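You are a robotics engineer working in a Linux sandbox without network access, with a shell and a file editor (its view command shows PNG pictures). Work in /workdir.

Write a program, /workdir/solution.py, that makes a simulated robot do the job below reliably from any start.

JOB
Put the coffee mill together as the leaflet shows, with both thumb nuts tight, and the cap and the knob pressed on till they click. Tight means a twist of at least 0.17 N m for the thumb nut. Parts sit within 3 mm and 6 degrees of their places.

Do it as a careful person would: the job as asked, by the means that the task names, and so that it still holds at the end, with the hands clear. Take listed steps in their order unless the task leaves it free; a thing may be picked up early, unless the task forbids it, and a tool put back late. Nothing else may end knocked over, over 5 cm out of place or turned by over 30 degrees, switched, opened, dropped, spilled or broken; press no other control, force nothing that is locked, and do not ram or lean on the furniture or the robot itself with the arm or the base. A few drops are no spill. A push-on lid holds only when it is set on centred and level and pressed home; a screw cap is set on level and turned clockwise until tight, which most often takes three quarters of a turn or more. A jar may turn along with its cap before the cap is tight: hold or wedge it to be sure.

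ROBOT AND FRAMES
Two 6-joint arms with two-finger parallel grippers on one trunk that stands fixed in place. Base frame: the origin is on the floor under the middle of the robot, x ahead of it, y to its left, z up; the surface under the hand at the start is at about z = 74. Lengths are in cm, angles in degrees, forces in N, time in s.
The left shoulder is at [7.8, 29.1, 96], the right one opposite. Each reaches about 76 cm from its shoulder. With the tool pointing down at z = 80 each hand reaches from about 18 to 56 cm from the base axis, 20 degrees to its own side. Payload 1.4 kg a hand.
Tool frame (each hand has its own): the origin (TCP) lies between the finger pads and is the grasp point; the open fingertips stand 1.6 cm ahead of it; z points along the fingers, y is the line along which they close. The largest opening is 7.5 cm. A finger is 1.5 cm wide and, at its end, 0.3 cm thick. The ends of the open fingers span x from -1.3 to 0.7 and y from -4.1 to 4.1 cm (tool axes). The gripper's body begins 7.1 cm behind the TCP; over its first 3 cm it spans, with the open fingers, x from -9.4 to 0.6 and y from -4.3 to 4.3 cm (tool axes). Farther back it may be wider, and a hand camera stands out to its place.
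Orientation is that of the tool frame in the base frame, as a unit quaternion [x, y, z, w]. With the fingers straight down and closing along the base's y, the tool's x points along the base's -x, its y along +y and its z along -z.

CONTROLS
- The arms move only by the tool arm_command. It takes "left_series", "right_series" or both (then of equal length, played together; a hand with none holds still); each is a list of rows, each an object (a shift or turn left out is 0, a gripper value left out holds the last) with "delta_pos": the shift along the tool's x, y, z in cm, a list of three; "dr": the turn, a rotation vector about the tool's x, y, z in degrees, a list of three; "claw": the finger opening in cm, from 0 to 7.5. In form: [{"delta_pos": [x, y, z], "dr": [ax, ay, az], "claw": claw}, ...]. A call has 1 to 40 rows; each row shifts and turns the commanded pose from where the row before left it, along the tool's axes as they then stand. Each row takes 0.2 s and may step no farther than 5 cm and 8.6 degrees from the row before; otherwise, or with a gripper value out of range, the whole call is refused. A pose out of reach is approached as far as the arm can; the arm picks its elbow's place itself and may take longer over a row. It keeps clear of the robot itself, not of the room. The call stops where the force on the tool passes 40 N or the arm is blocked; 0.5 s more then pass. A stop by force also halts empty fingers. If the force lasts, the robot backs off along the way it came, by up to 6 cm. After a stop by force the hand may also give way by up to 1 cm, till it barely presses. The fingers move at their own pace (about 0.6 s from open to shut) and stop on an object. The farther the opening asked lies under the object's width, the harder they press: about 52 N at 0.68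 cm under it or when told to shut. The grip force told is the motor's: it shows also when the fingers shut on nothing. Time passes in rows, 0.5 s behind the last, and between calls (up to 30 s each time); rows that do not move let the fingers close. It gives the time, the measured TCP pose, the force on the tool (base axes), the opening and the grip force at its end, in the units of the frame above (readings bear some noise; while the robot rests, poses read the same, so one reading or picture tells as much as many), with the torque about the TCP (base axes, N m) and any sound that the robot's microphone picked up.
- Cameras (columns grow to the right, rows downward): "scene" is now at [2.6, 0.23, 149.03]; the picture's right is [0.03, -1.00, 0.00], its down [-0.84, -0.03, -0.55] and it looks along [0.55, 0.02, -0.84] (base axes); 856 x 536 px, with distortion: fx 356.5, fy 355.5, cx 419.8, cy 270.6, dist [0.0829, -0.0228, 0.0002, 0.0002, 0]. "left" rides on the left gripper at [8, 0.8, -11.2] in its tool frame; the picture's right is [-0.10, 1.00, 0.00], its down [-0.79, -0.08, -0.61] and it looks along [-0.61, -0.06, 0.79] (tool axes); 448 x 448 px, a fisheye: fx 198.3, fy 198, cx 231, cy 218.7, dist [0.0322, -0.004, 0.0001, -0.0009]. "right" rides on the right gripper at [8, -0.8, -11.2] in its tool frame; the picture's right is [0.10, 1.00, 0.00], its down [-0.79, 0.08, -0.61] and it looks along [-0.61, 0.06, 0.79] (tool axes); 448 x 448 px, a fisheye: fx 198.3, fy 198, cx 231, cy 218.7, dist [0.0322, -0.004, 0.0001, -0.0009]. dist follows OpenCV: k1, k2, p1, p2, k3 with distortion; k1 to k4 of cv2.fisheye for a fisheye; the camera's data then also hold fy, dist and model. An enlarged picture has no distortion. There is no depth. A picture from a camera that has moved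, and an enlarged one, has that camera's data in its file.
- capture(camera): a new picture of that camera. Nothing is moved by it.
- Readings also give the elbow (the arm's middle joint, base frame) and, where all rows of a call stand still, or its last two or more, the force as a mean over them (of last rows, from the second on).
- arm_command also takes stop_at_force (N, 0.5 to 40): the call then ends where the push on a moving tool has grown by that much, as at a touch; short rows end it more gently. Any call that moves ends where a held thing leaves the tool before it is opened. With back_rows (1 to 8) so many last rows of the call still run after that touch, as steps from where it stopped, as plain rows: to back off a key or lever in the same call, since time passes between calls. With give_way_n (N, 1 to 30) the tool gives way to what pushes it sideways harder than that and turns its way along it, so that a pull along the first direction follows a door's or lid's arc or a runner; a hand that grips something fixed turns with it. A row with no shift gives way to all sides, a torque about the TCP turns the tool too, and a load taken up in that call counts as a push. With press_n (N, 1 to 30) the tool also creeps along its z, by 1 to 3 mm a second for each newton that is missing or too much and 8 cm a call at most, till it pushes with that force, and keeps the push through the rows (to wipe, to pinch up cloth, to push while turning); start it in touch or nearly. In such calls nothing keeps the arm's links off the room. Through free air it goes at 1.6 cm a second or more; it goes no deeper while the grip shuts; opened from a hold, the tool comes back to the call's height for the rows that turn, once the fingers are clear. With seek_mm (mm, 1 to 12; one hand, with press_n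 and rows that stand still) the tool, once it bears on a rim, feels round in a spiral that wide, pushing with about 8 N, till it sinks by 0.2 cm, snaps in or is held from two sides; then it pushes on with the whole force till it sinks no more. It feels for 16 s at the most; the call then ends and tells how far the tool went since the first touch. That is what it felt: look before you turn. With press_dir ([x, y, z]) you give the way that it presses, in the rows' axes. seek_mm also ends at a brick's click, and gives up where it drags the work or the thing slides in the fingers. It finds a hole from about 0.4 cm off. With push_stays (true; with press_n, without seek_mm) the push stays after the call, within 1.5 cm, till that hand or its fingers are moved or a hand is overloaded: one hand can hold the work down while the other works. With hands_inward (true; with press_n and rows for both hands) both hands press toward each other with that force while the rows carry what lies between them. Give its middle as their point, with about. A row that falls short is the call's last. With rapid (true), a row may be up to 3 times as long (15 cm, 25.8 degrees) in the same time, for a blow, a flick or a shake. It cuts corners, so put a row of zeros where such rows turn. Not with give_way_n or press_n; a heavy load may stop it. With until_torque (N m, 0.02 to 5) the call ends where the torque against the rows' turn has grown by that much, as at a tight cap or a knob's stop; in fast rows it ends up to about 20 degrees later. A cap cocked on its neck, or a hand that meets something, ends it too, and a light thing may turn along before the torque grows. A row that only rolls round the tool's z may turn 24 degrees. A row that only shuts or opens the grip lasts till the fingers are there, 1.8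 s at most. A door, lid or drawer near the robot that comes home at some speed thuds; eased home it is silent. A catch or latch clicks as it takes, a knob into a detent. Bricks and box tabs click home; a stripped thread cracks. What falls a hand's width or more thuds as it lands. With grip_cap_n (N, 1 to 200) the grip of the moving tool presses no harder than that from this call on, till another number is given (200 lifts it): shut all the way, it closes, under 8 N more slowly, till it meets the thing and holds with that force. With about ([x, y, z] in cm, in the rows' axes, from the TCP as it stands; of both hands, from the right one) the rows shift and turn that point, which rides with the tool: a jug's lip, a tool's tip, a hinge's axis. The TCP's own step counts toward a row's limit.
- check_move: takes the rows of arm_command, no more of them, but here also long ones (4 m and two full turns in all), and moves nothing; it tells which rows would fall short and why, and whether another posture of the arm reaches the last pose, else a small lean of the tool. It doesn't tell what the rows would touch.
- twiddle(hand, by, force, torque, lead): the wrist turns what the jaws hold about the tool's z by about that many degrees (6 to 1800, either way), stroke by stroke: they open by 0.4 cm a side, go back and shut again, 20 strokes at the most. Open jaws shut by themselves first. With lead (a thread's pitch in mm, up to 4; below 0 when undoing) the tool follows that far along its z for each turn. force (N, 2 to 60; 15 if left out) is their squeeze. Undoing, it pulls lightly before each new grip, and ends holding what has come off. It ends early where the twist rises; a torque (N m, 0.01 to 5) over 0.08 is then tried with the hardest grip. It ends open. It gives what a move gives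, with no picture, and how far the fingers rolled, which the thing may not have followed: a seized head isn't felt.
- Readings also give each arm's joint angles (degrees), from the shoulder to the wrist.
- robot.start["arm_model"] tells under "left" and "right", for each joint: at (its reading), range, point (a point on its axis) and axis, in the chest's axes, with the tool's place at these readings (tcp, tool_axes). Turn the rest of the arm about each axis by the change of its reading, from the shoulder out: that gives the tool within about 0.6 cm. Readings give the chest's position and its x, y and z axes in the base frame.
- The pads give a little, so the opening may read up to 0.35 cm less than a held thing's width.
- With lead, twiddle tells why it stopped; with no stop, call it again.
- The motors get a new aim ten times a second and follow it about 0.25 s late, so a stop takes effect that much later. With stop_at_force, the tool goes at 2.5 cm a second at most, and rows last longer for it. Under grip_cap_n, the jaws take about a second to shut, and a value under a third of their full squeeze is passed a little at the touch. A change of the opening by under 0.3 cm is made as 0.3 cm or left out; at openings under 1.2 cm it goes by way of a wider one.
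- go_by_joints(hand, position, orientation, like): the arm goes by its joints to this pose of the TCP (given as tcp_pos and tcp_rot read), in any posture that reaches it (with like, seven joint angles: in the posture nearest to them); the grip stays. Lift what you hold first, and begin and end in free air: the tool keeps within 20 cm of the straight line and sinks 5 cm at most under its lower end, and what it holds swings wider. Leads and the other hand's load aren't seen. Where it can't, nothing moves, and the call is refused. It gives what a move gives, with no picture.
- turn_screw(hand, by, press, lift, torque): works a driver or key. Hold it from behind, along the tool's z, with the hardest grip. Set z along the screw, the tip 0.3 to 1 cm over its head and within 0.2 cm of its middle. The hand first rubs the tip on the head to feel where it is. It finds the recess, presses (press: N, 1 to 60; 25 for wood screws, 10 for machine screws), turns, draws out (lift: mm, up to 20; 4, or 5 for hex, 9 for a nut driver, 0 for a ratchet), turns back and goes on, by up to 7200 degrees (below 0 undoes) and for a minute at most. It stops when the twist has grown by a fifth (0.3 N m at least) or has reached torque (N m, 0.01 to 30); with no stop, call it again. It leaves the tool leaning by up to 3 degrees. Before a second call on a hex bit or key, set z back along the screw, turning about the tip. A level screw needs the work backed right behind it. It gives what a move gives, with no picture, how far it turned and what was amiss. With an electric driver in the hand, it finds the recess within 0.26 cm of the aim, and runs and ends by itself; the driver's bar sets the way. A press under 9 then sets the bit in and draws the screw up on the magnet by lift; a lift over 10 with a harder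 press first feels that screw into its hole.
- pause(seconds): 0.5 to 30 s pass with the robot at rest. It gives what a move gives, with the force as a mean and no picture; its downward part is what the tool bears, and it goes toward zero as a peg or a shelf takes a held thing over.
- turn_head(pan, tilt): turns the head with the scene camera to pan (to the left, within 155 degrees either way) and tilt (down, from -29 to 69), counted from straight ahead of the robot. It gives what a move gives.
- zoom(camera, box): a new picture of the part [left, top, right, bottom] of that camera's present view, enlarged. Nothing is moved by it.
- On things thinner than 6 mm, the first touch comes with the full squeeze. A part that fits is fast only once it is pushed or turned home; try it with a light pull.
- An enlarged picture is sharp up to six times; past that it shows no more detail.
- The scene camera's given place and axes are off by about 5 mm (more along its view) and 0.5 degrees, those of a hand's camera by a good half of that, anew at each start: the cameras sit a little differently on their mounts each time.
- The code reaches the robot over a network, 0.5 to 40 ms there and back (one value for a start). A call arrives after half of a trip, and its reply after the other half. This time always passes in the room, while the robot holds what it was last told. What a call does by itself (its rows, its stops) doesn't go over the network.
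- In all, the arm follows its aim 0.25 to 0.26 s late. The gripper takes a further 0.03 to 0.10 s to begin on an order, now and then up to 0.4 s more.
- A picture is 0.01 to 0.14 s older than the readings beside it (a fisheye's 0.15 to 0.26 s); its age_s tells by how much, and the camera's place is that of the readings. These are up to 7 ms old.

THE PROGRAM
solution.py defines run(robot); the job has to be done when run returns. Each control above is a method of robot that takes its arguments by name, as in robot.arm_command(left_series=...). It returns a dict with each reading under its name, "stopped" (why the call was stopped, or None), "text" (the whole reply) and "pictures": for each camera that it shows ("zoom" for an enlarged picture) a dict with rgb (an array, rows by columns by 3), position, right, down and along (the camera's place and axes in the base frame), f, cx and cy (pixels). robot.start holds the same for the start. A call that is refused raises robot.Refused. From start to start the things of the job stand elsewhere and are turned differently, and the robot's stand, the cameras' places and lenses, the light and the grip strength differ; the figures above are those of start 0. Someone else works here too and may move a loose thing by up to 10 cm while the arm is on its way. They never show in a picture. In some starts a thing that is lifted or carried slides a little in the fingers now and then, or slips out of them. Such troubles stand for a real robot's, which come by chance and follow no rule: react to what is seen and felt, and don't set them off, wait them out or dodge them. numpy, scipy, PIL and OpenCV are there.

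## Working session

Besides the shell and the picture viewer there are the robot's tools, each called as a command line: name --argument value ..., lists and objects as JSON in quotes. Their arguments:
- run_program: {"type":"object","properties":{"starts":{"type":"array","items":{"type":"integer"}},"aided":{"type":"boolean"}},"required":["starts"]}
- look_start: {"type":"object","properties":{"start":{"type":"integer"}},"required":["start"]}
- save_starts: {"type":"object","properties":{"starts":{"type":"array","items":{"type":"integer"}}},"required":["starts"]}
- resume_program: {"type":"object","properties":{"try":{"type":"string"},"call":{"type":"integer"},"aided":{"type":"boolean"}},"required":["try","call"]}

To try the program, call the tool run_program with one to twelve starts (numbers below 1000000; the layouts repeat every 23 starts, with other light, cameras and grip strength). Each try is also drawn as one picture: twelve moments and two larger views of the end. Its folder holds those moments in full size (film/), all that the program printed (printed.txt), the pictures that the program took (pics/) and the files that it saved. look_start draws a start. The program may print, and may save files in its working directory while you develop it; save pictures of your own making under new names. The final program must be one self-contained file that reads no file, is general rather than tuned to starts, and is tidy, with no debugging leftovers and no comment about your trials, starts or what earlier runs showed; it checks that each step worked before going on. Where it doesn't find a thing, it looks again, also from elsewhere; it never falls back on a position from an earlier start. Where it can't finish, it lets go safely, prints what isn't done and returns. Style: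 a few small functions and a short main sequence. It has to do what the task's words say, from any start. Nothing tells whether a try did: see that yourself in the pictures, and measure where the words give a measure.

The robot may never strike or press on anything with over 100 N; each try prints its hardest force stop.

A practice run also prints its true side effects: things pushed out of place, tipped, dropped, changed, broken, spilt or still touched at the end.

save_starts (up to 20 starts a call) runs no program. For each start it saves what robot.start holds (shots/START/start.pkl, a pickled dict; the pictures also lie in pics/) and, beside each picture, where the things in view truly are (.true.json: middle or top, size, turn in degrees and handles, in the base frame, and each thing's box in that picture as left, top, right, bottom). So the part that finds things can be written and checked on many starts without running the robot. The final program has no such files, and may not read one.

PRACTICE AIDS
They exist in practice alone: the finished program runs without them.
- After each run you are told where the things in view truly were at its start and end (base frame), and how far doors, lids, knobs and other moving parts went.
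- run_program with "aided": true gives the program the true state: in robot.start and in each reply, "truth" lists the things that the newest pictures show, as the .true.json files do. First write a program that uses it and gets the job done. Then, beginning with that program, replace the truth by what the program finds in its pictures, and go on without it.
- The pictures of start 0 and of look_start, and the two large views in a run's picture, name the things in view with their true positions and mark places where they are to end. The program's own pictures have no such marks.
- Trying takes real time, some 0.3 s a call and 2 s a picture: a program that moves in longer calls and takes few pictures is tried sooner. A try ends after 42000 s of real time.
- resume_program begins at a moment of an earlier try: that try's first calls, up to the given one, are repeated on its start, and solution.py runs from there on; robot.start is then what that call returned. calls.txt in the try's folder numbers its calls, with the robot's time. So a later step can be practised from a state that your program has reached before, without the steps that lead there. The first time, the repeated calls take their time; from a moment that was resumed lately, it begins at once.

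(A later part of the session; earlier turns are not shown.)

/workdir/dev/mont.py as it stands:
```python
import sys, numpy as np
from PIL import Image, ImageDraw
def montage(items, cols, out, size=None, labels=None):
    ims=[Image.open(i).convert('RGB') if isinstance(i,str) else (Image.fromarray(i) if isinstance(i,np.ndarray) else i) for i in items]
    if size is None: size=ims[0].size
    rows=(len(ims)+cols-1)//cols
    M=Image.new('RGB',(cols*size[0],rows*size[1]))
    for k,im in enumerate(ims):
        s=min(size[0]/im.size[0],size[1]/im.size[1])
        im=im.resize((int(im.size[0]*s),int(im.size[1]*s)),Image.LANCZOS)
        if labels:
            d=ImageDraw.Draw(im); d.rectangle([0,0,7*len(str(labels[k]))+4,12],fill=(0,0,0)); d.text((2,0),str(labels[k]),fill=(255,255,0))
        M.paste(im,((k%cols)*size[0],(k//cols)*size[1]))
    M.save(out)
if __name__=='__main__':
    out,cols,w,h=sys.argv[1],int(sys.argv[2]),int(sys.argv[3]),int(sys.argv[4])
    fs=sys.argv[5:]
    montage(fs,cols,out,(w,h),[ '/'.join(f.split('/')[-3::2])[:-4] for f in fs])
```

run_program --starts '[101,210,300,302,303,305,102,103]' --aided true

```text
start 101: the program ran to its end; ended at 2805 s after 1190 calls; force stops 0; side effects: none; picture: runs/043_start101/film.png
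truly, at the start (base frame, cm): coffee mill case middle [52.3, -21.1, 79.7], turned -135.0 degrees; burr shaft middle [35.4, -16.3, 81.7], turned -134.0 degrees; ring burr middle [44.6, -7.6, 75.4], turned 99.0 degrees; bean hopper middle [65.7, -3.7, 76.3], turned -41.0 degrees; hopper lid middle [57.8, 7.0, 74.8], turned 71.0 degrees; steel spacer middle [25.8, -31.5, 74.5], turned -127.0 degrees; mill crank middle [33.0, -4.0, 75.0], turned 137.0 degrees; grounds drawer middle [41.4, 4.3, 76.2], turned 164.0 degrees; thumb nut middle [66.0, 15.4, 74.7], turned -41.0 degrees; thumb nut middle [51.1, 18.2, 74.7], turned -106.0 degrees; shaft cap middle [20.1, -30.6, 74.9], turned 79.0 degrees; crank knob middle [23.4, -16.9, 75.7], turned 95.0 degrees; shaft holder middle [35.4, -16.3, 75.0], turned -134.0 degrees
truly, at the end (base frame, cm): coffee mill case middle [40.3, -26.7, 79.7], turned 144.0 degrees; burr shaft middle [40.4, -26.8, 86.1], turned 144.0 degrees; ring burr middle [40.4, -26.7, 83.3], turned 46.0 degrees; bean hopper middle [40.4, -26.8, 86.0], turned -36.0 degrees; hopper lid middle [40.4, -26.8, 88.7], turned -12.0 degrees; steel spacer middle [40.4, -26.8, 90.1], turned 154.0 degrees; mill crank middle [36.9, -24.4, 91.4], turned 145.0 degrees; grounds drawer middle [44.4, 0.0, 76.2], turned 150.0 degrees; thumb nut middle [47.3, -25.6, 84.8], turned -63.0 degrees; thumb nut middle [33.3, -27.9, 84.8], turned 120.0 degrees; shaft cap middle [40.4, -26.8, 92.8], turned 179.0 degrees; crank knob middle [33.6, -22.0, 92.7], turned 163.0 degrees
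[356 step 8] Trouble: the case is not where it should be
[388 step 8] Trouble: the nut does not follow the fingers
[759 step 16] Trouble: no arm can bring the drawer to its place
[828 step 16] Trouble: no arm can bring the drawer to its place
[899 step 16] Trouble: no arm can bring the drawer to its place
[973 step 16] Trouble: no arm can bring the drawer to its place
[1046 step 16] Trouble: no arm can bring the drawer to its place
[1117 step 16] Trouble: no arm can bring the drawer to its place
[1189 step 16] Trouble: no arm can bring the drawer to its place
[1189 step 16] Not done: the drawer, shutting it
real 4763 cpu 422 MB 383 feels 2

start 210: the program ran to its end; ended at 650 s after 224 calls; force stops 0; side effects: mill hopper is still touched; picture: runs/043_start210/film.png
truly, at the start (base frame, cm): coffee mill case middle [42.3, 4.9, 79.7], turned 115.0 degrees; burr shaft middle [45.6, -12.8, 81.7], turned -108.0 degrees; ring burr middle [53.6, 17.9, 75.4], turned 12.0 degrees; bean hopper middle [72.7, 7.8, 76.3], turned 53.0 degrees; hopper lid middle [77.1, 35.6, 74.8], turned 168.0 degrees; steel spacer middle [37.1, -18.0, 74.5], turned -26.0 degrees; mill crank middle [27.9, -13.9, 75.0], turned 8.0 degrees; grounds drawer middle [62.0, 24.3, 76.2], turned -136.0 degrees; thumb nut middle [59.3, 5.3, 74.7], turned 105.0 degrees; thumb nut middle [46.3, 20.8, 74.7], turned 25.0 degrees; shaft cap middle [52.1, 25.6, 74.9], turned 26.0 degrees; crank knob middle [29.5, -1.9, 75.7], turned -161.0 degrees; shaft holder middle [45.6, -12.8, 75.0], turned -108.0 degrees
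truly, at the end (base frame, cm): coffee mill case middle [49.2, 4.3, 79.7], turned -142.0 degrees; burr shaft middle [49.2, 4.3, 86.1], turned -12.0 degrees; ring burr middle [49.2, 4.3, 83.3], turned 20.0 degrees; bean hopper middle [69.6, 8.8, 77.4], turned 53.0 degrees; hopper lid middle [77.1, 35.6, 74.8], turned 168.0 degrees; steel spacer middle [37.1, -18.0, 74.5], turned -26.0 degrees; mill crank middle [27.9, -13.9, 75.0], turned 8.0 degrees; grounds drawer middle [62.0, 24.3, 76.2], turned -136.0 degrees; thumb nut middle [38.1, -8.7, 74.7], turned 105.0 degrees; thumb nut middle [46.3, 20.8, 74.7], turned 25.0 degrees; crank knob middle [29.5, -1.9, 75.7], turned -161.0 degrees; leaflet middle [78.5, -20.6, 87.3], turned -130.0 degrees; shaft holder middle [45.0, -12.9, 75.0], turned -109.0 degrees
[81 step 2] LAID shaft [44.0, -30.0]
[92 step 2] closer shaft [44.2, -30.4, 75.3] tilt 96 axis -90 share 0.75
[92 step 2] RAKE shaft
[111 step 2] closer shaft [36.1, -33.3, 75.3] tilt 96 axis -45 share 0.63
[181 step 4] Trouble: the hand did not get to its place
[188 step 4] Trouble: the hand did not get to its place
[194 step 4] Trouble: the hand did not get to its place
[200 step 4] Trouble: the hand did not get to its place
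[206 step 4] Trouble: the hand did not get to its place
[212 step 4] Trouble: the hand did not get to its place
[218 step 4] Trouble: the hand did not get to its place
[218 step 4] Not done: the hopper, the first nut, tightening it, the second nut, tightening it, the lid, the spacer, the crank, the cap, pressing it on, the knob, pressing it on, the drawer, shutting it
real 1083 cpu 206 MB 353 feels 0

start 300: the program ran to its end; ended at 4569 s after 1501 calls; force stops 0; side effects: none; picture: runs/043_start300/film.png
truly, at the start (base frame, cm): coffee mill case middle [62.2, 0.0, 79.7], turned -180.0 degrees; burr shaft middle [47.1, -14.2, 81.7], turned -56.0 degrees; ring burr middle [48.6, -4.2, 75.4], turned -94.0 degrees; bean hopper middle [52.0, 23.3, 76.3], turned 87.0 degrees; hopper lid middle [51.2, 47.9, 74.8], turned -26.0 degrees; steel spacer middle [45.4, 8.3, 74.5], turned -171.0 degrees; mill crank middle [51.3, -28.3, 75.0], turned 103.0 degrees; grounds drawer middle [37.8, 18.6, 76.2], turned -158.0 degrees; thumb nut middle [64.5, 14.0, 74.7], turned 90.0 degrees; thumb nut middle [41.0, 0.3, 74.7], turned 132.0 degrees; shaft cap middle [36.1, -14.8, 74.9], turned 149.0 degrees; crank knob middle [40.4, -38.2, 75.7], turned -86.0 degrees; shaft holder middle [47.1, -14.2, 75.0], turned -56.0 degrees
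truly, at the end (base frame, cm): coffee mill case middle [49.4, 1.4, 79.7], turned -140.0 degrees; burr shaft middle [53.7, 15.4, 76.6], turned 16.0 degrees; ring burr middle [52.5, 16.6, 76.2], turned 53.0 degrees; bean hopper middle [54.5, 14.5, 77.0], turned -157.0 degrees; hopper lid middle [49.4, 1.3, 84.5], turned -122.0 degrees; steel spacer middle [47.5, 26.9, 74.8], turned 180.0 degrees; mill crank middle [47.4, -8.1, 75.9], turned 126.0 degrees; grounds drawer middle [48.0, 3.1, 77.4], turned -140.0 degrees; thumb nut middle [67.3, 20.2, 74.7], turned 78.0 degrees; thumb nut middle [44.7, -6.6, 75.0], turned 65.0 degrees; shaft cap middle [49.6, 1.5, 86.3], turned 72.0 degrees; crank knob middle [40.4, -38.2, 75.7], turned -86.0 degrees
6
[825 step 11] closer spacer [47.3, 27.0, 74.9] tilt 90 axis -90 share 0.75
[847 step 11] Trouble: the crank is not where it should be
[857 step 11] closer crank [39.0, -9.1, 75.1] tilt 90 axis -9 share 0.88
[884 step 11] closer crank [53.6, -38.8, 75.1] tilt 90 axis -121 share 0.71
[910 step 11] closer crank [47.2, -33.0, 75.0] tilt 0 axis 142 share 0.87
[933 step 11] Trouble: the crank is not where it should be
[943 step 11] closer: no crank [48.0, -8.0, 74.0]
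[975 step 11] closer: no crank [48.0, -8.0, 74.0]
[994 step 11] closer: no crank [49.0, 2.0, 83.0]
[995 step 11] closer: no crank [46.0, -15.0, 76.0]
[995 step 11] Trouble: the crank is nowhere to be seen
[995 step 11] STEP FAILED
[1008 step 12] Trouble: TEST DROP cap z15 [([38, 8, 75], 0)]
[1018 step 12] closer cap [37.5, 7.8, 74.9] tilt 0 axis 77 share 0.95
[1019 step 12] closer spacer [47.3, 27.0, 74.9] tilt 90 axis -90 share 0.79
[1020 step 12] closer: no crank [48.0, -8.0, 74.0]
[1047 step 12] Trouble: the cap is not where it should be
[1057 step 12] closer: no crank [48.0, -8.0, 74.0]
[1089 step 12] closer crank [47.2, -8.1, 75.1] tilt 90 axis 34 share 0.52
[1108 step 12] closer: no cap [49.0, 2.0, 83.0]
[1109 step 12] closer: no cap [46.0, -15.0, 76.0]
[1109 step 12] Trouble: the cap is nowhere to be seen
[1146 step 12] closer: no cap [56.0, 17.0, 74.0]
[1168 step 12] closer: no cap [49.0, 2.0, 83.0]
[1169 step 12] closer: no cap [46.0, -15.0, 76.0]
[1169 step 12] Trouble: the cap is nowhere to be seen
[1217 step 12] GIVE UP cap
[1239 step 13] Trouble: the cap did not click
[1249 step 13] closer spacer [47.3, 27.0, 74.9] tilt 90 axis -91 share 0.79
[1272 step 13] Trouble: the cap did not click
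[1282 step 13] closer: no crank [48.0, -8.0, 74.0]
[1303 step 13] Trouble: the cap did not click
[1313 step 13] closer: no crank [48.0, -8.0, 74.0]
[1335 step 13] Trouble: the cap did not click
[1345 step 13] closer: no crank [48.0, -8.0, 74.0]
[1367 step 13] Trouble: the cap did not click
[1377 step 13] closer spacer [47.3, 27.0, 74.9] tilt 90 axis -90 share 0.79
[1378 step 13] closer: no crank [48.0, -8.0, 74.0]
[1400 step 13] Trouble: the cap did not click
[1410 step 13] closer: no crank [48.0, -8.0, 74.0]
[1431 step 13] Trouble: the cap did not click
[1431 step 13] STEP FAILED
[1444 step 16] Trouble: TEST DROP drawer z4 [([38, 18, 76], 0)]
[1454 step 16] closer drawer [37.9, 17.7, 76.2] tilt 0 axis -37 share 0.74
[1455 step 16] closer: no crank [48.0, -8.0, 74.0]
real 6473 cpu 1814 MB 422 feels 2

start 302: the program ran to its end; ended at 2061 s after 759 calls; force stops 0; side effects: mill knob on the floor; picture: runs/043_start302/film.png
truly, at the start (base frame, cm): coffee mill case middle [42.3, 4.9, 79.7], turned 115.0 degrees; burr shaft middle [45.6, -12.8, 81.7], turned -108.0 degrees; ring burr middle [53.6, 17.9, 75.4], turned 12.0 degrees; bean hopper middle [72.7, 7.8, 76.3], turned 53.0 degrees; hopper lid middle [77.1, 35.6, 74.8], turned 168.0 degrees; steel spacer middle [37.1, -18.0, 74.5], turned -26.0 degrees; mill crank middle [27.9, -13.9, 75.0], turned 8.0 degrees; grounds drawer middle [62.0, 24.3, 76.2], turned -136.0 degrees; thumb nut middle [59.3, 5.3, 74.7], turned 105.0 degrees; thumb nut middle [46.3, 20.8, 74.7], turned 25.0 degrees; shaft cap middle [52.1, 25.6, 74.9], turned 26.0 degrees; crank knob middle [29.5, -1.9, 75.7], turned -161.0 degrees; shaft holder middle [45.6, -12.8, 75.0], turned -108.0 degrees
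truly, at the end (base frame, cm): coffee mill case middle [49.1, 4.0, 79.7], turned -141.0 degrees; burr shaft middle [49.2, 3.9, 86.1], turned -141.0 degrees; ring burr middle [49.2, 4.0, 83.3], turned 16.0 degrees; bean hopper middle [49.2, 3.9, 86.0], turned 39.0 degrees; hopper lid middle [49.2, 3.9, 88.7], turned 140.0 degrees; steel spacer middle [49.2, 3.9, 90.1], turned 167.0 degrees; mill crank middle [46.0, 1.2, 91.4], turned -141.0 degrees; grounds drawer middle [47.7, 5.6, 77.4], turned -141.0 degrees; thumb nut middle [49.9, 11.0, 85.4], turned 129.0 degrees; thumb nut middle [48.3, -3.1, 85.4], turned 15.0 degrees; shaft cap middle [49.3, 3.8, 92.8], turned 2.0 degrees; crank knob middle [105.2, 23.9, 1.3], turned 72.0 degrees
[101 step 3] Trouble: TEST DROP ring z16 []
[111 step 3] closer ring [54.2, 16.3, 75.4] tilt 0 axis 179 share 0.72
[173 step 4] Trouble: TEST DROP hopper z11 [([61, -11, 76], 0)]
[183 step 4] closer hopper [61.2, -11.6, 76.3] tilt 0 axis -170 share 0.78
[220 step 5] Trouble: TEST DROP nut z13 [([38, -9, 75], 0), ([56, 15, 75], 0)]
[230 step 5] closer nut [56.4, 15.5, 74.7] tilt 0 axis -31 share 0.93
[295 step 9] closer lid [69.9, 35.2, 74.9] tilt 0 axis -166 share 0.84
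[307 step 9] Trouble: TEST DROP lid z12 [([64, 12, 75], 0)]
[317 step 9] closer lid [64.0, 11.5, 74.9] tilt 0 axis 176 share 0.73
[349 step 10] Trouble: TEST DROP spacer z5 [([37, -13, 75], 90)]
[359 step 10] closer spacer [36.9, -13.2, 74.9] tilt 90 axis -127 share 0.59
[384 step 10] closer spacer [38.2, -24.1, 74.9] tilt 90 axis -89 share 0.71
[419 step 11] Trouble: TEST DROP crank z14 [([35, 7, 75], 90)]
[429 step 11] closer crank [34.9, 7.3, 75.1] tilt 90 axis -51 share 0.87
[464 step 12] Trouble: TEST DROP cap z12 [([58, 13, 75], 0)]
[489 step 12] closer cap [58.0, 13.4, 74.9] tilt 0 axis 119 share 0.88
[533 step 14] Trouble: TEST DROP knob z15 [([105, 24, 1], 70)]
[590 step 14] closer: no knob [50.0, 4.0, 83.0]
[591 step 14] closer: no knob [45.0, -13.0, 76.0]
[591 step 14] Trouble: the knob is nowhere to be seen
[647 step 14] closer: no knob [50.0, 4.0, 83.0]
[648 step 14] closer: no knob [45.0, -13.0, 76.0]
[648 step 14] Trouble: the knob is nowhere to be seen
[694 step 14] GIVE UP knob
[707 step 16] Trouble: TEST DROP drawer z5 [([49, 23, 76], 0)]
[717 step 16] closer drawer [49.8, 22.4, 76.2] tilt 0 axis -104 share 0.78
real 3137 cpu 559 MB 403 feels 4

start 303: the program ran to its end; ended at 4776 s after 1545 calls; force stops 0; side effects: none; picture: runs/043_start303/film.png
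truly, at the start (base frame, cm): coffee mill case middle [53.9, -11.1, 79.7], turned 153.0 degrees; burr shaft middle [49.6, -25.3, 81.7], turned -97.0 degrees; ring burr middle [34.3, -37.1, 75.4], turned 118.0 degrees; bean hopper middle [54.8, 9.5, 76.3], turned 73.0 degrees; hopper lid middle [33.6, 33.7, 74.8], turned -71.0 degrees; steel spacer middle [42.8, -26.9, 74.5], turned -96.0 degrees; mill crank middle [59.6, -31.3, 75.0], turned 138.0 degrees; grounds drawer middle [36.9, 14.1, 76.2], turned -41.0 degrees; thumb nut middle [57.0, 20.9, 74.7], turned -92.0 degrees; thumb nut middle [52.0, 21.3, 74.7], turned 160.0 degrees; shaft cap middle [35.6, -44.2, 74.9], turned -24.0 degrees; crank knob middle [32.1, -4.9, 75.7], turned -77.0 degrees; shaft holder middle [49.6, -25.3, 75.0], turned -97.0 degrees
truly, at the end (base frame, cm): coffee mill case middle [35.3, -10.1, 79.7], turned 170.0 degrees; burr shaft middle [34.8, -10.3, 86.1], turned -98.0 degrees; ring burr middle [35.2, -10.2, 83.3], turned -130.0 degrees; bean hopper middle [60.9, -21.9, 76.3], turned 114.0 degrees; hopper lid middle [34.8, -10.3, 85.6], turned 136.0 degrees; steel spacer middle [34.7, -10.4, 86.9], turned -105.0 degrees; mill crank middle [30.1, -9.8, 91.2], turned 171.0 degrees; grounds drawer middle [35.8, -8.0, 77.4], turned 170.0 degrees; thumb nut middle [41.1, -6.0, 85.4], turned -109.0 degrees; thumb nut middle [29.5, -14.2, 85.4], turned 44.0 degrees; crank knob middle [41.7, -2.7, 75.8], turned 76.0 degrees
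EST DROP cap z5 [([42, -31, 75], 90)]
[953 step 12] closer: no cap [62.0, -30.0, 74.0]
[954 step 12] closer cap [42.4, -31.0, 74.8] tilt 90 axis -126 share 0.68
[985 step 12] Trouble: the cap is not where it should be
[995 step 12] closer: no cap [62.0, -30.0, 74.0]
[1010 step 12] closer cap [45.4, -6.5, 74.8] tilt 90 axis 95 share 0.69
[1010 step 12] Trouble: no arm can pick up the cap
[1019 step 12] Trouble: no arm can pick up the cap
[1027 step 12] Trouble: no arm can pick up the cap
[1036 step 12] closer: no cap [62.0, -30.0, 74.0]
[1036 step 12] Trouble: no arm can pick up the cap
[1044 step 12] Trouble: no arm can pick up the cap
[1044 step 12] STEP FAILED
[1065 step 13] Trouble: the cap did not click
[1075 step 13] closer: no cap [62.0, -30.0, 74.0]
[1096 step 13] Trouble: the cap did not click
[1106 step 13] closer: no cap [62.0, -30.0, 74.0]
[1127 step 13] Trouble: the cap did not click
[1137 step 13] closer: no cap [62.0, -30.0, 74.0]
[1158 step 13] Trouble: the cap did not click
[1168 step 13] closer: no cap [62.0, -30.0, 74.0]
[1189 step 13] Trouble: the cap did not click
[1199 step 13] closer: no cap [62.0, -30.0, 74.0]
[1220 step 13] Trouble: the cap did not click
[1230 step 13] closer: no cap [62.0, -30.0, 74.0]
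[1251 step 13] Trouble: the cap did not click
[1251 step 13] STEP FAILED
[1262 step 14] Trouble: TEST DROP knob z17 [([40, -3, 76], 132)]
[1272 step 14] closer: no cap [62.0, -30.0, 74.0]
[1273 step 14] closer: no knob [41.0, -3.0, 74.0]
[1296 step 14] closer: no knob [40.0, -3.0, 74.0]
[1309 step 14] closer: no knob [40.0, -3.0, 74.0]
[1337 step 14] closer: no knob [36.0, -10.0, 83.0]
[1338 step 14] closer: no knob [49.0, -25.0, 76.0]
[1338 step 14] Trouble: the knob is nowhere to be seen
[1347 step 14] closer: no cap [62.0, -30.0, 74.0]
[1348 step 14] closer: no knob [41.0, -3.0, 74.0]
[1371 step 14] closer: no knob [40.0, -3.0, 74.0]
[1384 step 14] closer: no knob [40.0, -3.0, 74.0]
[1412 step 14] closer: no knob [36.0, -10.0, 83.0]
[1413 step 14] closer: no knob [49.0, -25.0, 76.0]
[1413 step 14] Trouble: the knob is nowhere to be seen
[1422 step 14] closer: no knob [41.0, -3.0, 74.0]
[1445 step 14] closer: no knob [40.0, -3.0, 74.0]
[1458 step 14] closer: no knob [41.0, -3.0, 74.0]
[1476 step 14] GIVE UP knob
[1488 step 16] Trouble: TEST DROP drawer z4 [([39, 18, 76], 0)]
[1498 step 16] closer drawer [38.8, 17.2, 76.1] tilt 0 axis -80 share 0.81
[1499 step 16] closer: no cap [62.0, -30.0, 74.0]
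real 6754 cpu 2224 MB 405 feels 3

start 305: the program ran to its end; ended at 2549 s after 879 calls; force stops 0; side effects: mill burr on the floor; picture: runs/043_start305/film.png
truly, at the start (base frame, cm): coffee mill case middle [58.2, -2.3, 79.7], turned 17.0 degrees; burr shaft middle [51.0, -19.5, 81.7], turned -64.0 degrees; ring burr middle [42.3, -34.8, 75.4], turned 162.0 degrees; bean hopper middle [58.5, 19.5, 76.3], turned -135.0 degrees; hopper lid middle [40.3, 12.6, 74.8], turned -78.0 degrees; steel spacer middle [41.8, -21.0, 74.5], turned 144.0 degrees; mill crank middle [54.5, -42.9, 75.0], turned -110.0 degrees; grounds drawer middle [37.9, 29.0, 76.2], turned 124.0 degrees; thumb nut middle [46.5, -9.4, 74.7], turned -57.0 degrees; thumb nut middle [39.2, 5.5, 74.7], turned 166.0 degrees; shaft cap middle [48.5, -30.4, 74.9], turned 74.0 degrees; crank knob middle [69.5, -33.4, 75.7], turned -163.0 degrees; shaft holder middle [51.0, -19.5, 75.0], turned -64.0 degrees
truly, at the end (base frame, cm): coffee mill case middle [39.6, -6.6, 79.7], turned 10.0 degrees; burr shaft middle [39.7, -6.6, 86.1], turned 12.0 degrees; ring burr middle [91.2, -79.4, 2.0], turned -3.0 degrees; bean hopper middle [39.7, -6.6, 86.0], turned -170.0 degrees; hopper lid middle [39.7, -6.6, 88.7], turned -71.0 degrees; steel spacer middle [39.8, -6.6, 90.1], turned 137.0 degrees; mill crank middle [44.0, -5.8, 91.3], turned 12.0 degrees; grounds drawer middle [39.9, -8.8, 77.4], turned 10.0 degrees; thumb nut middle [35.6, -12.4, 85.4], turned -13.0 degrees; thumb nut middle [43.7, -0.8, 85.4], turned -123.0 degrees; shaft cap middle [39.9, -6.6, 92.8], turned 68.0 degrees; crank knob middle [48.0, -4.9, 92.5], turned -115.0 degrees
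[92 step 2] Trouble: TEST DROP shaft z8 [([60, -8, 75], 95)]
[103 step 2] closer shaft [59.6, -7.5, 75.3] tilt 96 axis 47 share 0.68
[131 step 2] closer shaft [48.0, -42.2, 75.3] tilt 96 axis 64 share 0.73
[167 step 3] Trouble: TEST DROP ring z13 [([76, -78, 2], 90)]
[230 step 3] closer: no ring [40.0, -7.0, 83.0]
[231 step 3] closer: no ring [40.0, 13.0, 75.0]
[232 step 3] closer: no ring [51.0, -20.0, 76.0]
[232 step 3] Trouble: the ring is nowhere to be seen
[295 step 3] closer: no ring [40.0, -7.0, 83.0]
[296 step 3] closer: no ring [40.0, 13.0, 75.0]
[297 step 3] closer: no ring [51.0, -20.0, 76.0]
[297 step 3] Trouble: the ring is nowhere to be seen
[346 step 3] GIVE UP ring
[357 step 4] Trouble: TEST DROP hopper z15 [([50, 7, 76], 0)]
[367 step 4] closer hopper [50.1, 7.4, 76.3] tilt 0 axis -45 share 0.89
[406 step 5] Trouble: TEST DROP nut z5 [([37, -26, 75], 0), ([47, 21, 75], 0)]
[416 step 5] closer nut [36.7, -26.3, 74.7] tilt 0 axis -3 share 0.94
[483 step 9] Trouble: TEST DROP lid z4 [([40, 12, 75], 0)]
[493 step 9] closer lid [39.2, 11.9, 74.9] tilt 0 axis -153 share 0.90
[526 step 10] Trouble: TEST DROP spacer z12 [([41, -19, 75], 90)]
[553 step 10] closer spacer [40.8, -19.4, 74.9] tilt 90 axis 173 share 0.81
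[577 step 10] closer spacer [44.0, -38.8, 74.9] tilt 90 axis 59 share 0.67
[627 step 11] Trouble: TEST DROP crank z5 [([39, -35, 75], 0)]
[637 step 11] closer crank [38.9, -34.9, 75.0] tilt 0 axis -74 share 0.88
[672 step 12] Trouble: TEST DROP cap z8 [([57, -16, 75], 0)]
[682 step 12] closer cap [56.8, -15.4, 74.9] tilt 0 axis -134 share 0.91
[725 step 14] Trouble: TEST DROP knob z6 [([55, -17, 75], 71)]
[735 step 14] closer knob [55.1, -16.5, 75.5] tilt 71 axis 4 share 0.83
[826 step 16] Trouble: TEST DROP drawer z8 [([39, 19, 76], 0)]
[836 step 16] closer drawer [39.1, 18.9, 76.1] tilt 0 axis -67 share 0.88
real 4009 cpu 871 MB 518 feels 4

start 102: the program ran to its end; ended at 1841 s after 722 calls; force stops 0; side effects: mill drawer is still touched; picture: runs/043_start102/film.png
truly, at the start (base frame, cm): coffee mill case middle [57.3, -24.3, 79.7], turned -113.0 degrees; burr shaft middle [47.3, -6.6, 81.7], turned -59.0 degrees; ring burr middle [63.6, 6.2, 75.4], turned -99.0 degrees; bean hopper middle [52.9, 30.5, 76.3], turned -5.0 degrees; hopper lid middle [55.3, 47.2, 74.8], turned 21.0 degrees; steel spacer middle [37.4, -30.4, 74.5], turned 155.0 degrees; mill crank middle [32.6, -22.2, 75.0], turned 82.0 degrees; grounds drawer middle [35.4, 19.7, 76.2], turned -65.0 degrees; thumb nut middle [37.2, 34.7, 74.7], turned 37.0 degrees; thumb nut middle [41.4, 40.7, 74.7], turned 115.0 degrees; shaft cap middle [52.9, 10.9, 74.9], turned 101.0 degrees; crank knob middle [32.8, 4.0, 75.7], turned 59.0 degrees; shaft holder middle [47.3, -6.6, 75.0], turned -59.0 degrees
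truly, at the end (base frame, cm): coffee mill case middle [35.5, -15.9, 79.7], turned -21.0 degrees; burr shaft middle [35.5, -15.9, 86.1], turned -19.0 degrees; ring burr middle [35.5, -15.9, 83.3], turned -150.0 degrees; bean hopper middle [35.4, -15.9, 86.0], turned -21.0 degrees; hopper lid middle [35.4, -15.9, 88.7], turned -89.0 degrees; steel spacer middle [35.4, -15.9, 90.1], turned 122.0 degrees; mill crank middle [39.5, -17.3, 91.4], turned -19.0 degrees; grounds drawer middle [10.4, -55.0, 101.9], turned -169.0 degrees; thumb nut middle [41.9, -12.9, 84.8], turned -95.0 degrees; thumb nut middle [29.1, -18.8, 84.8], turned -53.0 degrees; shaft cap middle [35.5, -15.9, 92.8], turned 8.0 degrees; crank knob middle [43.4, -18.6, 92.6], turned -65.0 degrees
[646 step 16] Trouble: the drawer does not go on
[681 step 16] Trouble: the drawer does not go on
[689 step 16] Trouble: the hand did not get to its place
[695 step 16] Trouble: the hand did not get to its place
[701 step 16] Trouble: the hand did not get to its place
[707 step 16] Trouble: the hand did not get to its place
[713 step 16] Trouble: the hand did not get to its place
[713 step 16] Not done: the drawer, shutting it
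real 3810 cpu 158 MB 312 feels 11

start 103: the program ran to its end; ended at 1505 s after 626 calls; force stops 0; side effects: none; picture: runs/043_start103/film.png
truly, at the start (base frame, cm): coffee mill case middle [44.3, -28.1, 79.7], turned -92.0 degrees; burr shaft middle [52.7, -6.1, 81.7], turned -62.0 degrees; ring burr middle [44.3, 2.1, 75.4], turned -32.0 degrees; bean hopper middle [33.3, 15.3, 76.3], turned 80.0 degrees; hopper lid middle [39.1, 29.3, 74.8], turned -166.0 degrees; steel spacer middle [36.4, 0.4, 74.5], turned 124.0 degrees; mill crank middle [31.7, -11.7, 75.0], turned -84.0 degrees; grounds drawer middle [29.0, 40.9, 76.2], turned -118.0 degrees; thumb nut middle [26.8, 30.5, 74.7], turned -88.0 degrees; thumb nut middle [49.7, 38.8, 74.7], turned 159.0 degrees; shaft cap middle [49.6, 15.2, 74.9], turned -8.0 degrees; crank knob middle [28.8, -31.9, 75.7], turned -6.0 degrees; shaft holder middle [52.7, -6.1, 75.0], turned -62.0 degrees
truly, at the end (base frame, cm): coffee mill case middle [38.0, -14.2, 79.7], turned -20.0 degrees; ring burr middle [38.0, -14.2, 83.3], turned 23.0 degrees; bean hopper middle [37.9, -14.2, 86.0], turned -20.0 degrees; hopper lid middle [38.0, -14.2, 88.7], turned 84.0 degrees; steel spacer middle [37.9, -14.2, 90.1], turned 102.0 degrees; mill crank middle [41.9, -15.6, 91.4], turned -20.0 degrees; grounds drawer middle [37.2, -16.2, 77.4], turned -20.0 degrees; thumb nut middle [44.4, -11.2, 84.8], turned 118.0 degrees; thumb nut middle [31.6, -17.2, 84.8], turned 17.0 degrees; shaft cap middle [38.0, -14.2, 92.8], turned 48.0 degrees; crank knob middle [45.8, -17.0, 92.6], turned -71.0 degrees
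real 2891 cpu 152 MB 314 feels 1
```

```bash
cd /workdir
grep -A110 "STEP 16" runs/043_start102/log.txt | cut -c1-150 | sed 's/\] \[[-0-9].*//' | head -84
```

```text
[583 1391s] STEP 16 the drawer
[583 1391s] pick left drawer [34.96 19.86 74.00] lean 10 w 5.49 q [-17.00  26.00 123.00  25.00  -5.00 -43.00]
[585 1398s]   watch l drawer 0.86 [ 0.36  0.04 -0.16  0.53  0.88  0.50
[586 1402s]     ease settle [-0.08 -0.07  0.01 -0.01  0.06  0.02]
[587 1402s]   watch l drawer 0.74 [-0.05 -0.14 -0.01 -0.27  0.13 -0.11
[588 1406s]     ease reach_down [-0.11  0.05 -0.04 -0.03  0.23 -0.03]
[589 1408s]     grip (0,) 5.48
[591 1410s]   see_load l drawer 0.67 [-0.01  0.09 -0.03  0.01 -0.15 -0.14] 
[591 1410s] put down [38.00 18.00 74.00] -30
[593 1415s]   see_load l drawer 0.80 [-0.02  0.01 -0.01  0.08  0.01  0.45] 
[594 1418s]     ease settle [-0.08  0.09 -0.15  0.16  0.39  0.23]
[595 1420s]     ease settle [-0.10 -0.02  0.02 -0.08 -0.27 -0.14]
[596 1423s]     ease put_down [ 0.03 -0.03  0.17 -0.09 -0.01 -0.23]
[599 1432s] pick right drawer [38.00 18.00 74.00] lean 35 w 6.29 q [56.00 50.00 88.00  7.00 -1.00 -3.00]
[602 1443s]   watch r drawer 0.88 [-0.19  0.06  0.21  0.29  0.28 -0.03
[603 1447s]     ease settle [-0.09 -0.00 -0.07 -0.07  0.18  0.09]
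[604 1447s]   watch r drawer 0.85 [ 0.05 -0.04  0.01  0.22  0.13 -0.00
[605 1451s]     ease reach_down [0.03 0.06 0.08 0.20 0.09 0.04]
[606 1453s]     grip (0,) 6.31
[608 1455s]   see_load r drawer 0.66 [-0.01 -0.03 -0.02  0.29  0.05 -0.14] 
[611 1472s]   watch r case 0.64 [-0.14  0.26  0.08  0.27  0.25 -0.22
[613 1476s]   watch r case 0.62 [-0.21 -0.15 -0.07 -0.06  0.81 -0.03
[614 1479s]     ease settle [-0.21  0.03 -0.15 -0.21  0.49  0.06]
[615 1482s]     ease settle [ 0.16  0.03  0.04 -0.04 -0.14  0.04]
[616 1482s]   see_load r drawer 0.69 [-0.01  0.00  0.00 -0.00  0.12  0.08] 
[617 1482s]   watch r case 0.69 [-0.20  0.07 -0.07 -0.72  0.82  1.11
[618 1485s]     ease settle [ 0.06 -0.05  0.00  0.12 -0.12  0.07]
[619 1488s]     ease slide_home [-0.46 -1.17 -0.31 -3.21  1.21 -0.51]
[619 1488s]   FEEL at [ 0.01 -0.58  7.75]
[620 1492s]   found at [-0.04  0.84  6.61]
[621 1496s]     ease slide_home [-0.76 -1.87 -0.41 -4.90  1.76 -1.09]
[621 1496s]   FEEL at [-0.03  0.02  6.91]
[622 1500s]   found at [0.13 0.11 6.57]
[623 1503s]     ease slide_home [-0.78 -1.82 -0.44 -4.61  1.92 -0.95]
[623 1503s]   FEEL at [ 0.09 -0.72  6.82]
[628 1524s]   found at [ 0.17 -0.09  6.56]
[629 1527s]     ease slide_home [-0.76 -1.77 -0.52 -4.39  1.80 -0.96]
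[629 1527s]   FEEL at [ 0.14 -0.99  6.73]
[646 1595s] PRINT Trouble: the drawer does not go on
[647 1597s]     ease settle [ 0.02 -0.15 -0.02 -0.15 -0.19 -0.06]
[649 1597s]   see_load r drawer 0.77 [ 0.07  0.47  1.03 12.56 -4.39  1.19] 
[650 1597s]   watch r case 0.62 [ 0.02 -0.26  0.05  0.29  0.16 -1.11
[651 1604s]     ease settle [-0.11  0.01 -0.02  0.21  0.14 -0.08]
[652 1606s]     ease settle [-0.06  0.04  0.04  0.07 -0.09 -0.02]
[653 1610s]     ease slide_home [-0.36 -0.29  0.01 -0.46  0.85 -0.11]
[654 1613s]     ease slide_home [-0.91 -1.66 -0.12 -4.49  2.11 -0.71]
[654 1613s]   FEEL at [-0.25 -0.50  6.85]
[655 1617s]   found at [-0.05  0.36  6.52]
[656 1620s]     ease slide_home [-0.88 -1.80 -0.13 -4.80  1.81 -0.94]
[656 1620s]   FEEL at [-0.19 -0.17  6.80]
[657 1624s]   found at [0.13 0.17 6.47]
[658 1628s]     ease slide_home [-0.99 -1.78 -0.17 -4.30  2.16 -1.10]
[658 1628s]   FEEL at [-0.12 -0.38  6.74]
[659 1632s]   found at [0.04 0.33 6.48]
[660 1635s]     ease slide_home [-0.91 -1.78 -0.23 -4.65  2.15 -0.71]
[660 1635s]   FEEL at [-0.17 -0.29  6.75]
[663 1647s]   found at [ 0.02 -0.12  6.45]
[664 1651s]     ease slide_home [-0.92 -1.73 -0.12 -4.47  1.76 -1.02]
[664 1651s]   FEEL at [-0.17 -0.61  6.66]
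[681 1718s] PRINT Trouble: the drawer does not go on
[681 1718s] put down [37.91 17.96 74.02] -30
[685 1734s]   see_load r drawer 0.77 [ 0.24  0.45  0.84 10.11 -6.26  0.29] 
[686 1740s]     ease settle [-0.62 -0.76 -0.38 -0.32  0.70 -0.10]
[687 1743s]     ease settle [-0.53 -0.50 -0.01 -0.05 -0.09  0.28]
[688 1745s]     ease settle [-0.34 -0.62 -0.12  0.08 -0.01 -0.07]
[689 1748s]     ease settle [-0.28 -0.52 -0.06 -0.29  0.19 -0.13]
[689 1748s] PRINT Trouble: the hand did not get to its place
[689 1748s] put down [37.91 17.96 74.02] -30
[691 1750s]   see_load r drawer 0.78 [-0.01 -0.00  0.02  0.19  0.05  0.09] 
[692 1753s]     ease settle [-0.64 -0.73 -0.35 -0.38  0.48 -0.05]
[693 1756s]     ease settle [-0.35 -0.73 -0.07 -0.00  0.02  0.10]
[694 1759s]     ease settle [-0.46 -0.73 -0.15 -0.16  0.34 -0.04]
[695 1761s]     ease settle [-0.45 -0.67 -0.36 -0.21  0.18 -0.05]
[695 1761s] PRINT Trouble: the hand did not get to its place
[695 1761s] put down [37.91 17.96 74.02] -30
[697 1763s]   see_load r drawer 0.78 [-0.00 -0.00  0.00  0.01 -0.00  0.01] 
[698 1767s]     ease settle [-0.52 -0.81 -0.33 -0.26  0.54 -0.03]
[699 1770s]     ease settle [-0.37 -0.51  0.26  0.28 -0.22  0.02]
[700 1772s]     ease settle [-0.40 -0.68 -0.08  0.07 -0.06 -0.14]
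[701 1774s]     ease settle [-0.58 -0.86 -0.47 -0.62  0.47 -0.05]
[701 1774s] PRINT Trouble: the hand did not get to its place
[701 1774s] put down [37.91 17.96 74.02] -30
[703 1776s]   see_load r drawer 0.78 [ 0.00 -0.00 -0.01 -0.06  0.01 -0.02] 
[704 1780s]     ease settle [-0.52 -0.87 -0.54 -0.52  0.44 -0.16]
```

```bash
cd /workdir && grep -A26 "STEP 4" runs/043_start210/log.txt | cut -c1-150 | sed 's/\] \[[-0-9].*//'; echo; grep -B12 -A16 "STEP 8" runs/043_start101/log.txt | cut -c1-200 | sed 's/\] \[[-0-9].*//'
```

```text
[166 476s] STEP 4 the hopper
[166 476s] pick left hopper [73.24  7.79 74.00] lean 56 w 0.31 q [-19.00  78.00  39.00  10.00  11.00   9.00]
[168 483s]   watch l hopper 0.81 [ 0.04  0.03  0.08  0.06 -0.27  0.74
[169 487s]     ease settle [-0.15 -0.04 -0.07 -0.12  0.10 -0.03]
[170 487s]   watch l hopper 0.81 [-0.03 -0.12  0.11 -0.17  0.55 -0.30
[171 490s]     ease reach_down [-0.04  0.05  0.10 -0.11 -0.02  0.09]
[172 492s]     grip (0,) 0.38
[174 493s]   see_load l hopper 0.76 [-0.06  0.13  0.07  0.92 -2.06  3.39] 
[174 493s] put down [ 41.00 -30.00  74.00] 60
[177 509s]   see_load l hopper 0.76 [ 0.02  0.01  0.00 -0.83 -0.51 -0.28] 
[178 512s]     ease settle [-0.35  0.39 -0.89  1.10  1.30  0.09]
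[179 515s]     ease settle [-0.18  0.35 -0.56  1.09  0.34  0.02]
[180 518s]     ease settle [-0.04  0.07 -0.27  0.51  0.07 -0.16]
[181 520s]     ease settle [-0.13  0.23 -0.67  0.71  0.18  0.18]
[181 520s] PRINT Trouble: the hand did not get to its place
[181 520s] put down [73.21  7.77 74.03] 99
[184 539s]   see_load l hopper 0.81 [ 0.06 -0.04 -0.00 -0.66 -0.03 -0.33] 
[185 542s]     ease settle [-1.05  0.19 -1.17  0.22  2.10  0.04]
[186 546s]     ease settle [-0.54  0.24 -0.55  0.41  1.13  0.16]
[187 548s]     ease settle [-0.46  0.09 -0.23  0.09  0.26 -0.00]
[188 551s]     ease settle [-0.49  0.11 -0.37  0.13  0.41  0.01]
[188 551s] PRINT Trouble: the hand did not get to its place
[188 551s] put down [73.21  7.77 74.03] 99
[190 553s]   see_load l hopper 0.81 [ 0.06 -0.06 -0.01 -0.57 -0.85 -0.25] 
[191 556s]     ease settle [-1.30  0.32 -1.15  0.13  2.06 -0.12]
[192 559s]     ease settle [-0.99  0.31 -0.60  0.45  1.21  0.31]
[193 562s]     ease settle [-0.98  0.30 -0.67  0.36  0.55  0.10]

[290 724s]   watch r case 0.76 [ 0.14 -0.01  0.06  0.07  0.49  0.48
[292 727s]   watch r case 0.75 [-0.30  0.01 -0.11 -0.08  0.64 -0.24
[293 731s]     ease settle [-0.19 -0.09 -0.33 -0.28  0.59 -0.08]
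[294 733s]     ease settle [ 0.12  0.06  0.14  0.20 -0.03  0.13]
[295 733s]   see_load r nut 0.69 [ 0.01  0.00 -0.00 -0.05 -0.07 -0.00] 
[296 733s]   watch r case 0.74 [-0.10  0.00 -0.02 -0.12  0.43 -0.04
[297 736s]     ease settle [-0.08  0.06  0.01  0.13 -0.05  0.08]
[298 738s]     ease settle [-0.05  0.03  0.00 -0.03  0.14  0.07]
[299 741s]     ease slide_home [-0.10 -0.04  0.11 -0.16 -0.13 -0.11]
[300 744s]     ease slide_home [-0.09 -0.02  0.32 -0.14  0.02 -0.34]
[303 746s]   check_seated r nut 0.77 [-0.11 -0.05  0.17 -0.11  0.17 -0.00] 
[303 746s]   TRUE case [-0.38 -0.01  0.08 -0.47] shaft[-0.1, 0.0, 5.4]y3t0 ring[-0.1, 0.0, 7.9]y-99t0 hopper[-0.1, 0.0, 9.7]y-136t0 nut[-5.1, -5.0, 10.7]y175t0 nut[5.0, 5.0, 10.1]y-26t0
[303 746s] STEP 8 tightening it
[304 747s]     grip (3.3,) 3.25
[306 750s]   watch r case 0.73 [-0.44 -0.11 -0.10 -0.01  0.76 -0.87
[308 754s]   watch r case 0.72 [ 0.24  0.24 -0.03  0.13 -0.38  0.61
[309 758s]     ease settle [ 0.04  0.02 -0.02 -0.03 -0.00  0.23]
[310 761s]     ease tighten [-0.10  0.01 -0.08 -0.13  0.23 -0.16]
[311 762s]     grip (0,) 2.2
[312 766s]     follow 13 [-0.03 -0.13 -0.14 -0.12  0.29  0.87] 0.06 [-2.7, 0.0, 2.6] 2.13
[313 766s]     follow 1 [-0.05 -0.15 -0.08 -0.11  0.18  0.18] 0.02 [1.4, -0.6, -0.1] 2.13
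[315 772s]     grip (0,) 2.2
[316 775s]     follow 13 [-0.04 -0.13 -0.32  0.10  0.52  1.33] 0.16 [-1.7, -3.1, 2.0] 2.13
[317 776s]     follow 1 [-0.03 -0.04 -0.24 -0.01  0.41  0.98] 0.14 [5.6, 0.9, 0.9] 2.13
[319 782s]     grip (0,) 2.24
[320 785s]     follow 13 [-0.10 -0.13 -0.26 -0.12  0.41  0.41] -0.02 [-0.9, -0.7, 3.2] 2.13
[321 786s]     follow 1 [-0.14 -0.10 -0.20 -0.23  0.29  0.52] 0.0 [-0.7, -0.2, 0.4] 2.13
[323 791s]     grip (0,) 2.24
[324 794s]     follow 13 [-0.29 -0.17 -0.30 -0.47  0.86  0.98] 0.11 [3.1, -0.9, 3.0] 2.13
```

```bash
cd /workdir && awk '/STEP 8/{p=1} /STEP 9/{p=0} p' runs/043_start101/log.txt | tail -n +28 | cut -c1-140 | sed 's/\] \[[-0-9.]*, [-0-9.]*, [-0-9.]*, .*//' | head -40;  python dev/mont.py tmp/a.jpg 4 380 380 runs/043_start102/v0617.jpg runs/043_start102/v0650.jpg runs/043_start101/v0356.jpg runs/043_start210/v0177.jpg
```

```text
[339 829s]     grip (0,) 2.24
[340 832s]     follow 13 [-0.13 -0.11 -0.31 -0.01  0.52  0.98] 0.11 [-1.6, -0.8, 2.6] 2.13
[341 833s]     follow 1 [-0.15 -0.05 -0.23 -0.00  0.41  0.64] 0.09 [1.6, 0.3, 0.2] 2.13
[343 838s]     grip (0,) 2.17
[344 842s]     follow 13 [-0.94 -0.01 -0.27  0.21  2.48  0.52] 0.03 [0.9, -0.5, 3.8] 2.13
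[345 843s]     follow 1 [-0.94 -0.01 -0.24  0.21  2.48  0.41] 0.07 [-5.9, 0.4, -0.7] 2.13
[347 848s]     grip (0,) 2.13
[348 851s]     follow 13 [-0.90 -0.01 -0.23  0.09  2.36  0.52] 0.03 [-0.3, 0.1, 2.7] 2.13
[349 852s]     follow 1 [-0.92  0.03 -0.21  0.21  2.36  0.41] 0.07 [-6.4, -0.8, -0.1] 2.13
[351 858s]     grip (0,) 2.55
[352 861s]     follow 13 [-1.25 -0.40 -0.56 -0.19  3.50  3.38] 0.47 [-3.2, -2.1, 1.6] 2.31
[353 862s]     follow 1 [-0.09 -0.09  0.10  0.23  0.24  0.80] 0.16 [1.8, -0.5, 1.6] 2.27
[353 862s]   screwed 100 10.394
[356 864s]   watch r case 0.42 [-3.73  3.08  0.04 -0.63  1.06  4.98
[356 864s] PRINT Trouble: the case is not where it should be
[365 873s] SURVEY case(40.3,-26.9,146) lid(57.6,7.3) drawer(41.2,4.5,164) knob(23.2,-17.0) spacer(25.7,-31.7) cap(19.8,-30.8) crank(35.9,-6.
[367 900s]   watch r case 0.76 [-0.12  0.18  0.25 -0.15  0.96 -0.10
[369 903s]   watch r case 0.72 [-0.20 -0.04  0.11 -0.08  0.65 -0.04
[371 905s]   watch r case 0.71 [-0.19 -0.16  0.13  0.04  0.56 -0.36
[373 909s]   watch r case 0.68 [-0.07  0.18 -0.05  0.20  0.57  0.20
[374 912s]     ease settle [ 0.01 -0.04  0.00 -0.24  0.02 -0.18]
[375 916s]     ease tighten [-0.07 -0.01  0.05 -0.14  0.09 -0.02]
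[376 917s]     grip (0,) 2.13
[377 918s]     follow 2 [-0.06  0.04 -0.00 -0.16  0.11  0.51] 0.07 [-1.3, -1.2, 4.0] 2.13
[378 919s]     follow 2 [-0.05 -0.01  0.00 -0.01  0.35  0.89] 0.04 [-0.2, -1.1, 4.2] 2.13
[379 920s]     follow 2 [-0.12 -0.06 -0.04  0.00  0.41  0.48] 0.09 [-5.5, -1.1, 3.4] 2.13
[380 921s]     follow 2 [-0.09 -0.01 -0.02 -0.05  0.14  0.74] 0.02 [-0.7, -0.5, 4.6] 2.13
[381 922s]     follow 2 [-0.08 -0.03 -0.01 -0.05  0.13  0.82] 0.04 [2.1, 0.5, 4.8] 2.13
[382 924s]     follow 2 [-0.06 -0.07 -0.03 -0.04  0.27  0.77] 0.0 [-6.8, -0.8, 3.6] 2.13
[383 925s]     follow 2 [-0.05 -0.09 -0.01 -0.15  0.22  0.83] 0.04 [2.6, -0.3, 5.2] 2.13
[384 926s]     follow 2 [-0.04  0.06 -0.01 -0.07  0.15  0.82] 0.06 [5.5, -0.6, 4.2] 2.13
[385 927s]     follow 1 [-0.07  0.00  0.03  0.08  0.22  0.35] 0.02 [1.7, -0.3, 0.1] 2.13
[387 932s]     grip (0,) 0.0
[388 934s] PRINT Trouble: the nut does not follow the fingers
[397 942s] SURVEY case(40.3,-27.0,145) lid(57.6,7.3) drawer(41.2,4.5,164) knob(23.2,-17.0) spacer(25.7,-31.7) cap(19.8,-30.8) crank(35.9,-6.
[399 962s]   watch r case 0.76 [ 0.12  0.12  0.13 -0.21  0.55 -0.12
[401 965s]   watch r case 0.74 [-0.30 -0.08  0.08 -0.12  0.54 -0.01
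[403 967s]   watch r case 0.71 [ 0.11 -0.10 -0.00  0.12  0.16 -0.39
[405 971s]   watch r case 0.69 [ 0.07  0.03  0.07 -0.49 -0.46  0.71
[406 974s]     ease settle [-0.05  0.04 -0.05 -0.05  0.06  0.05]
```

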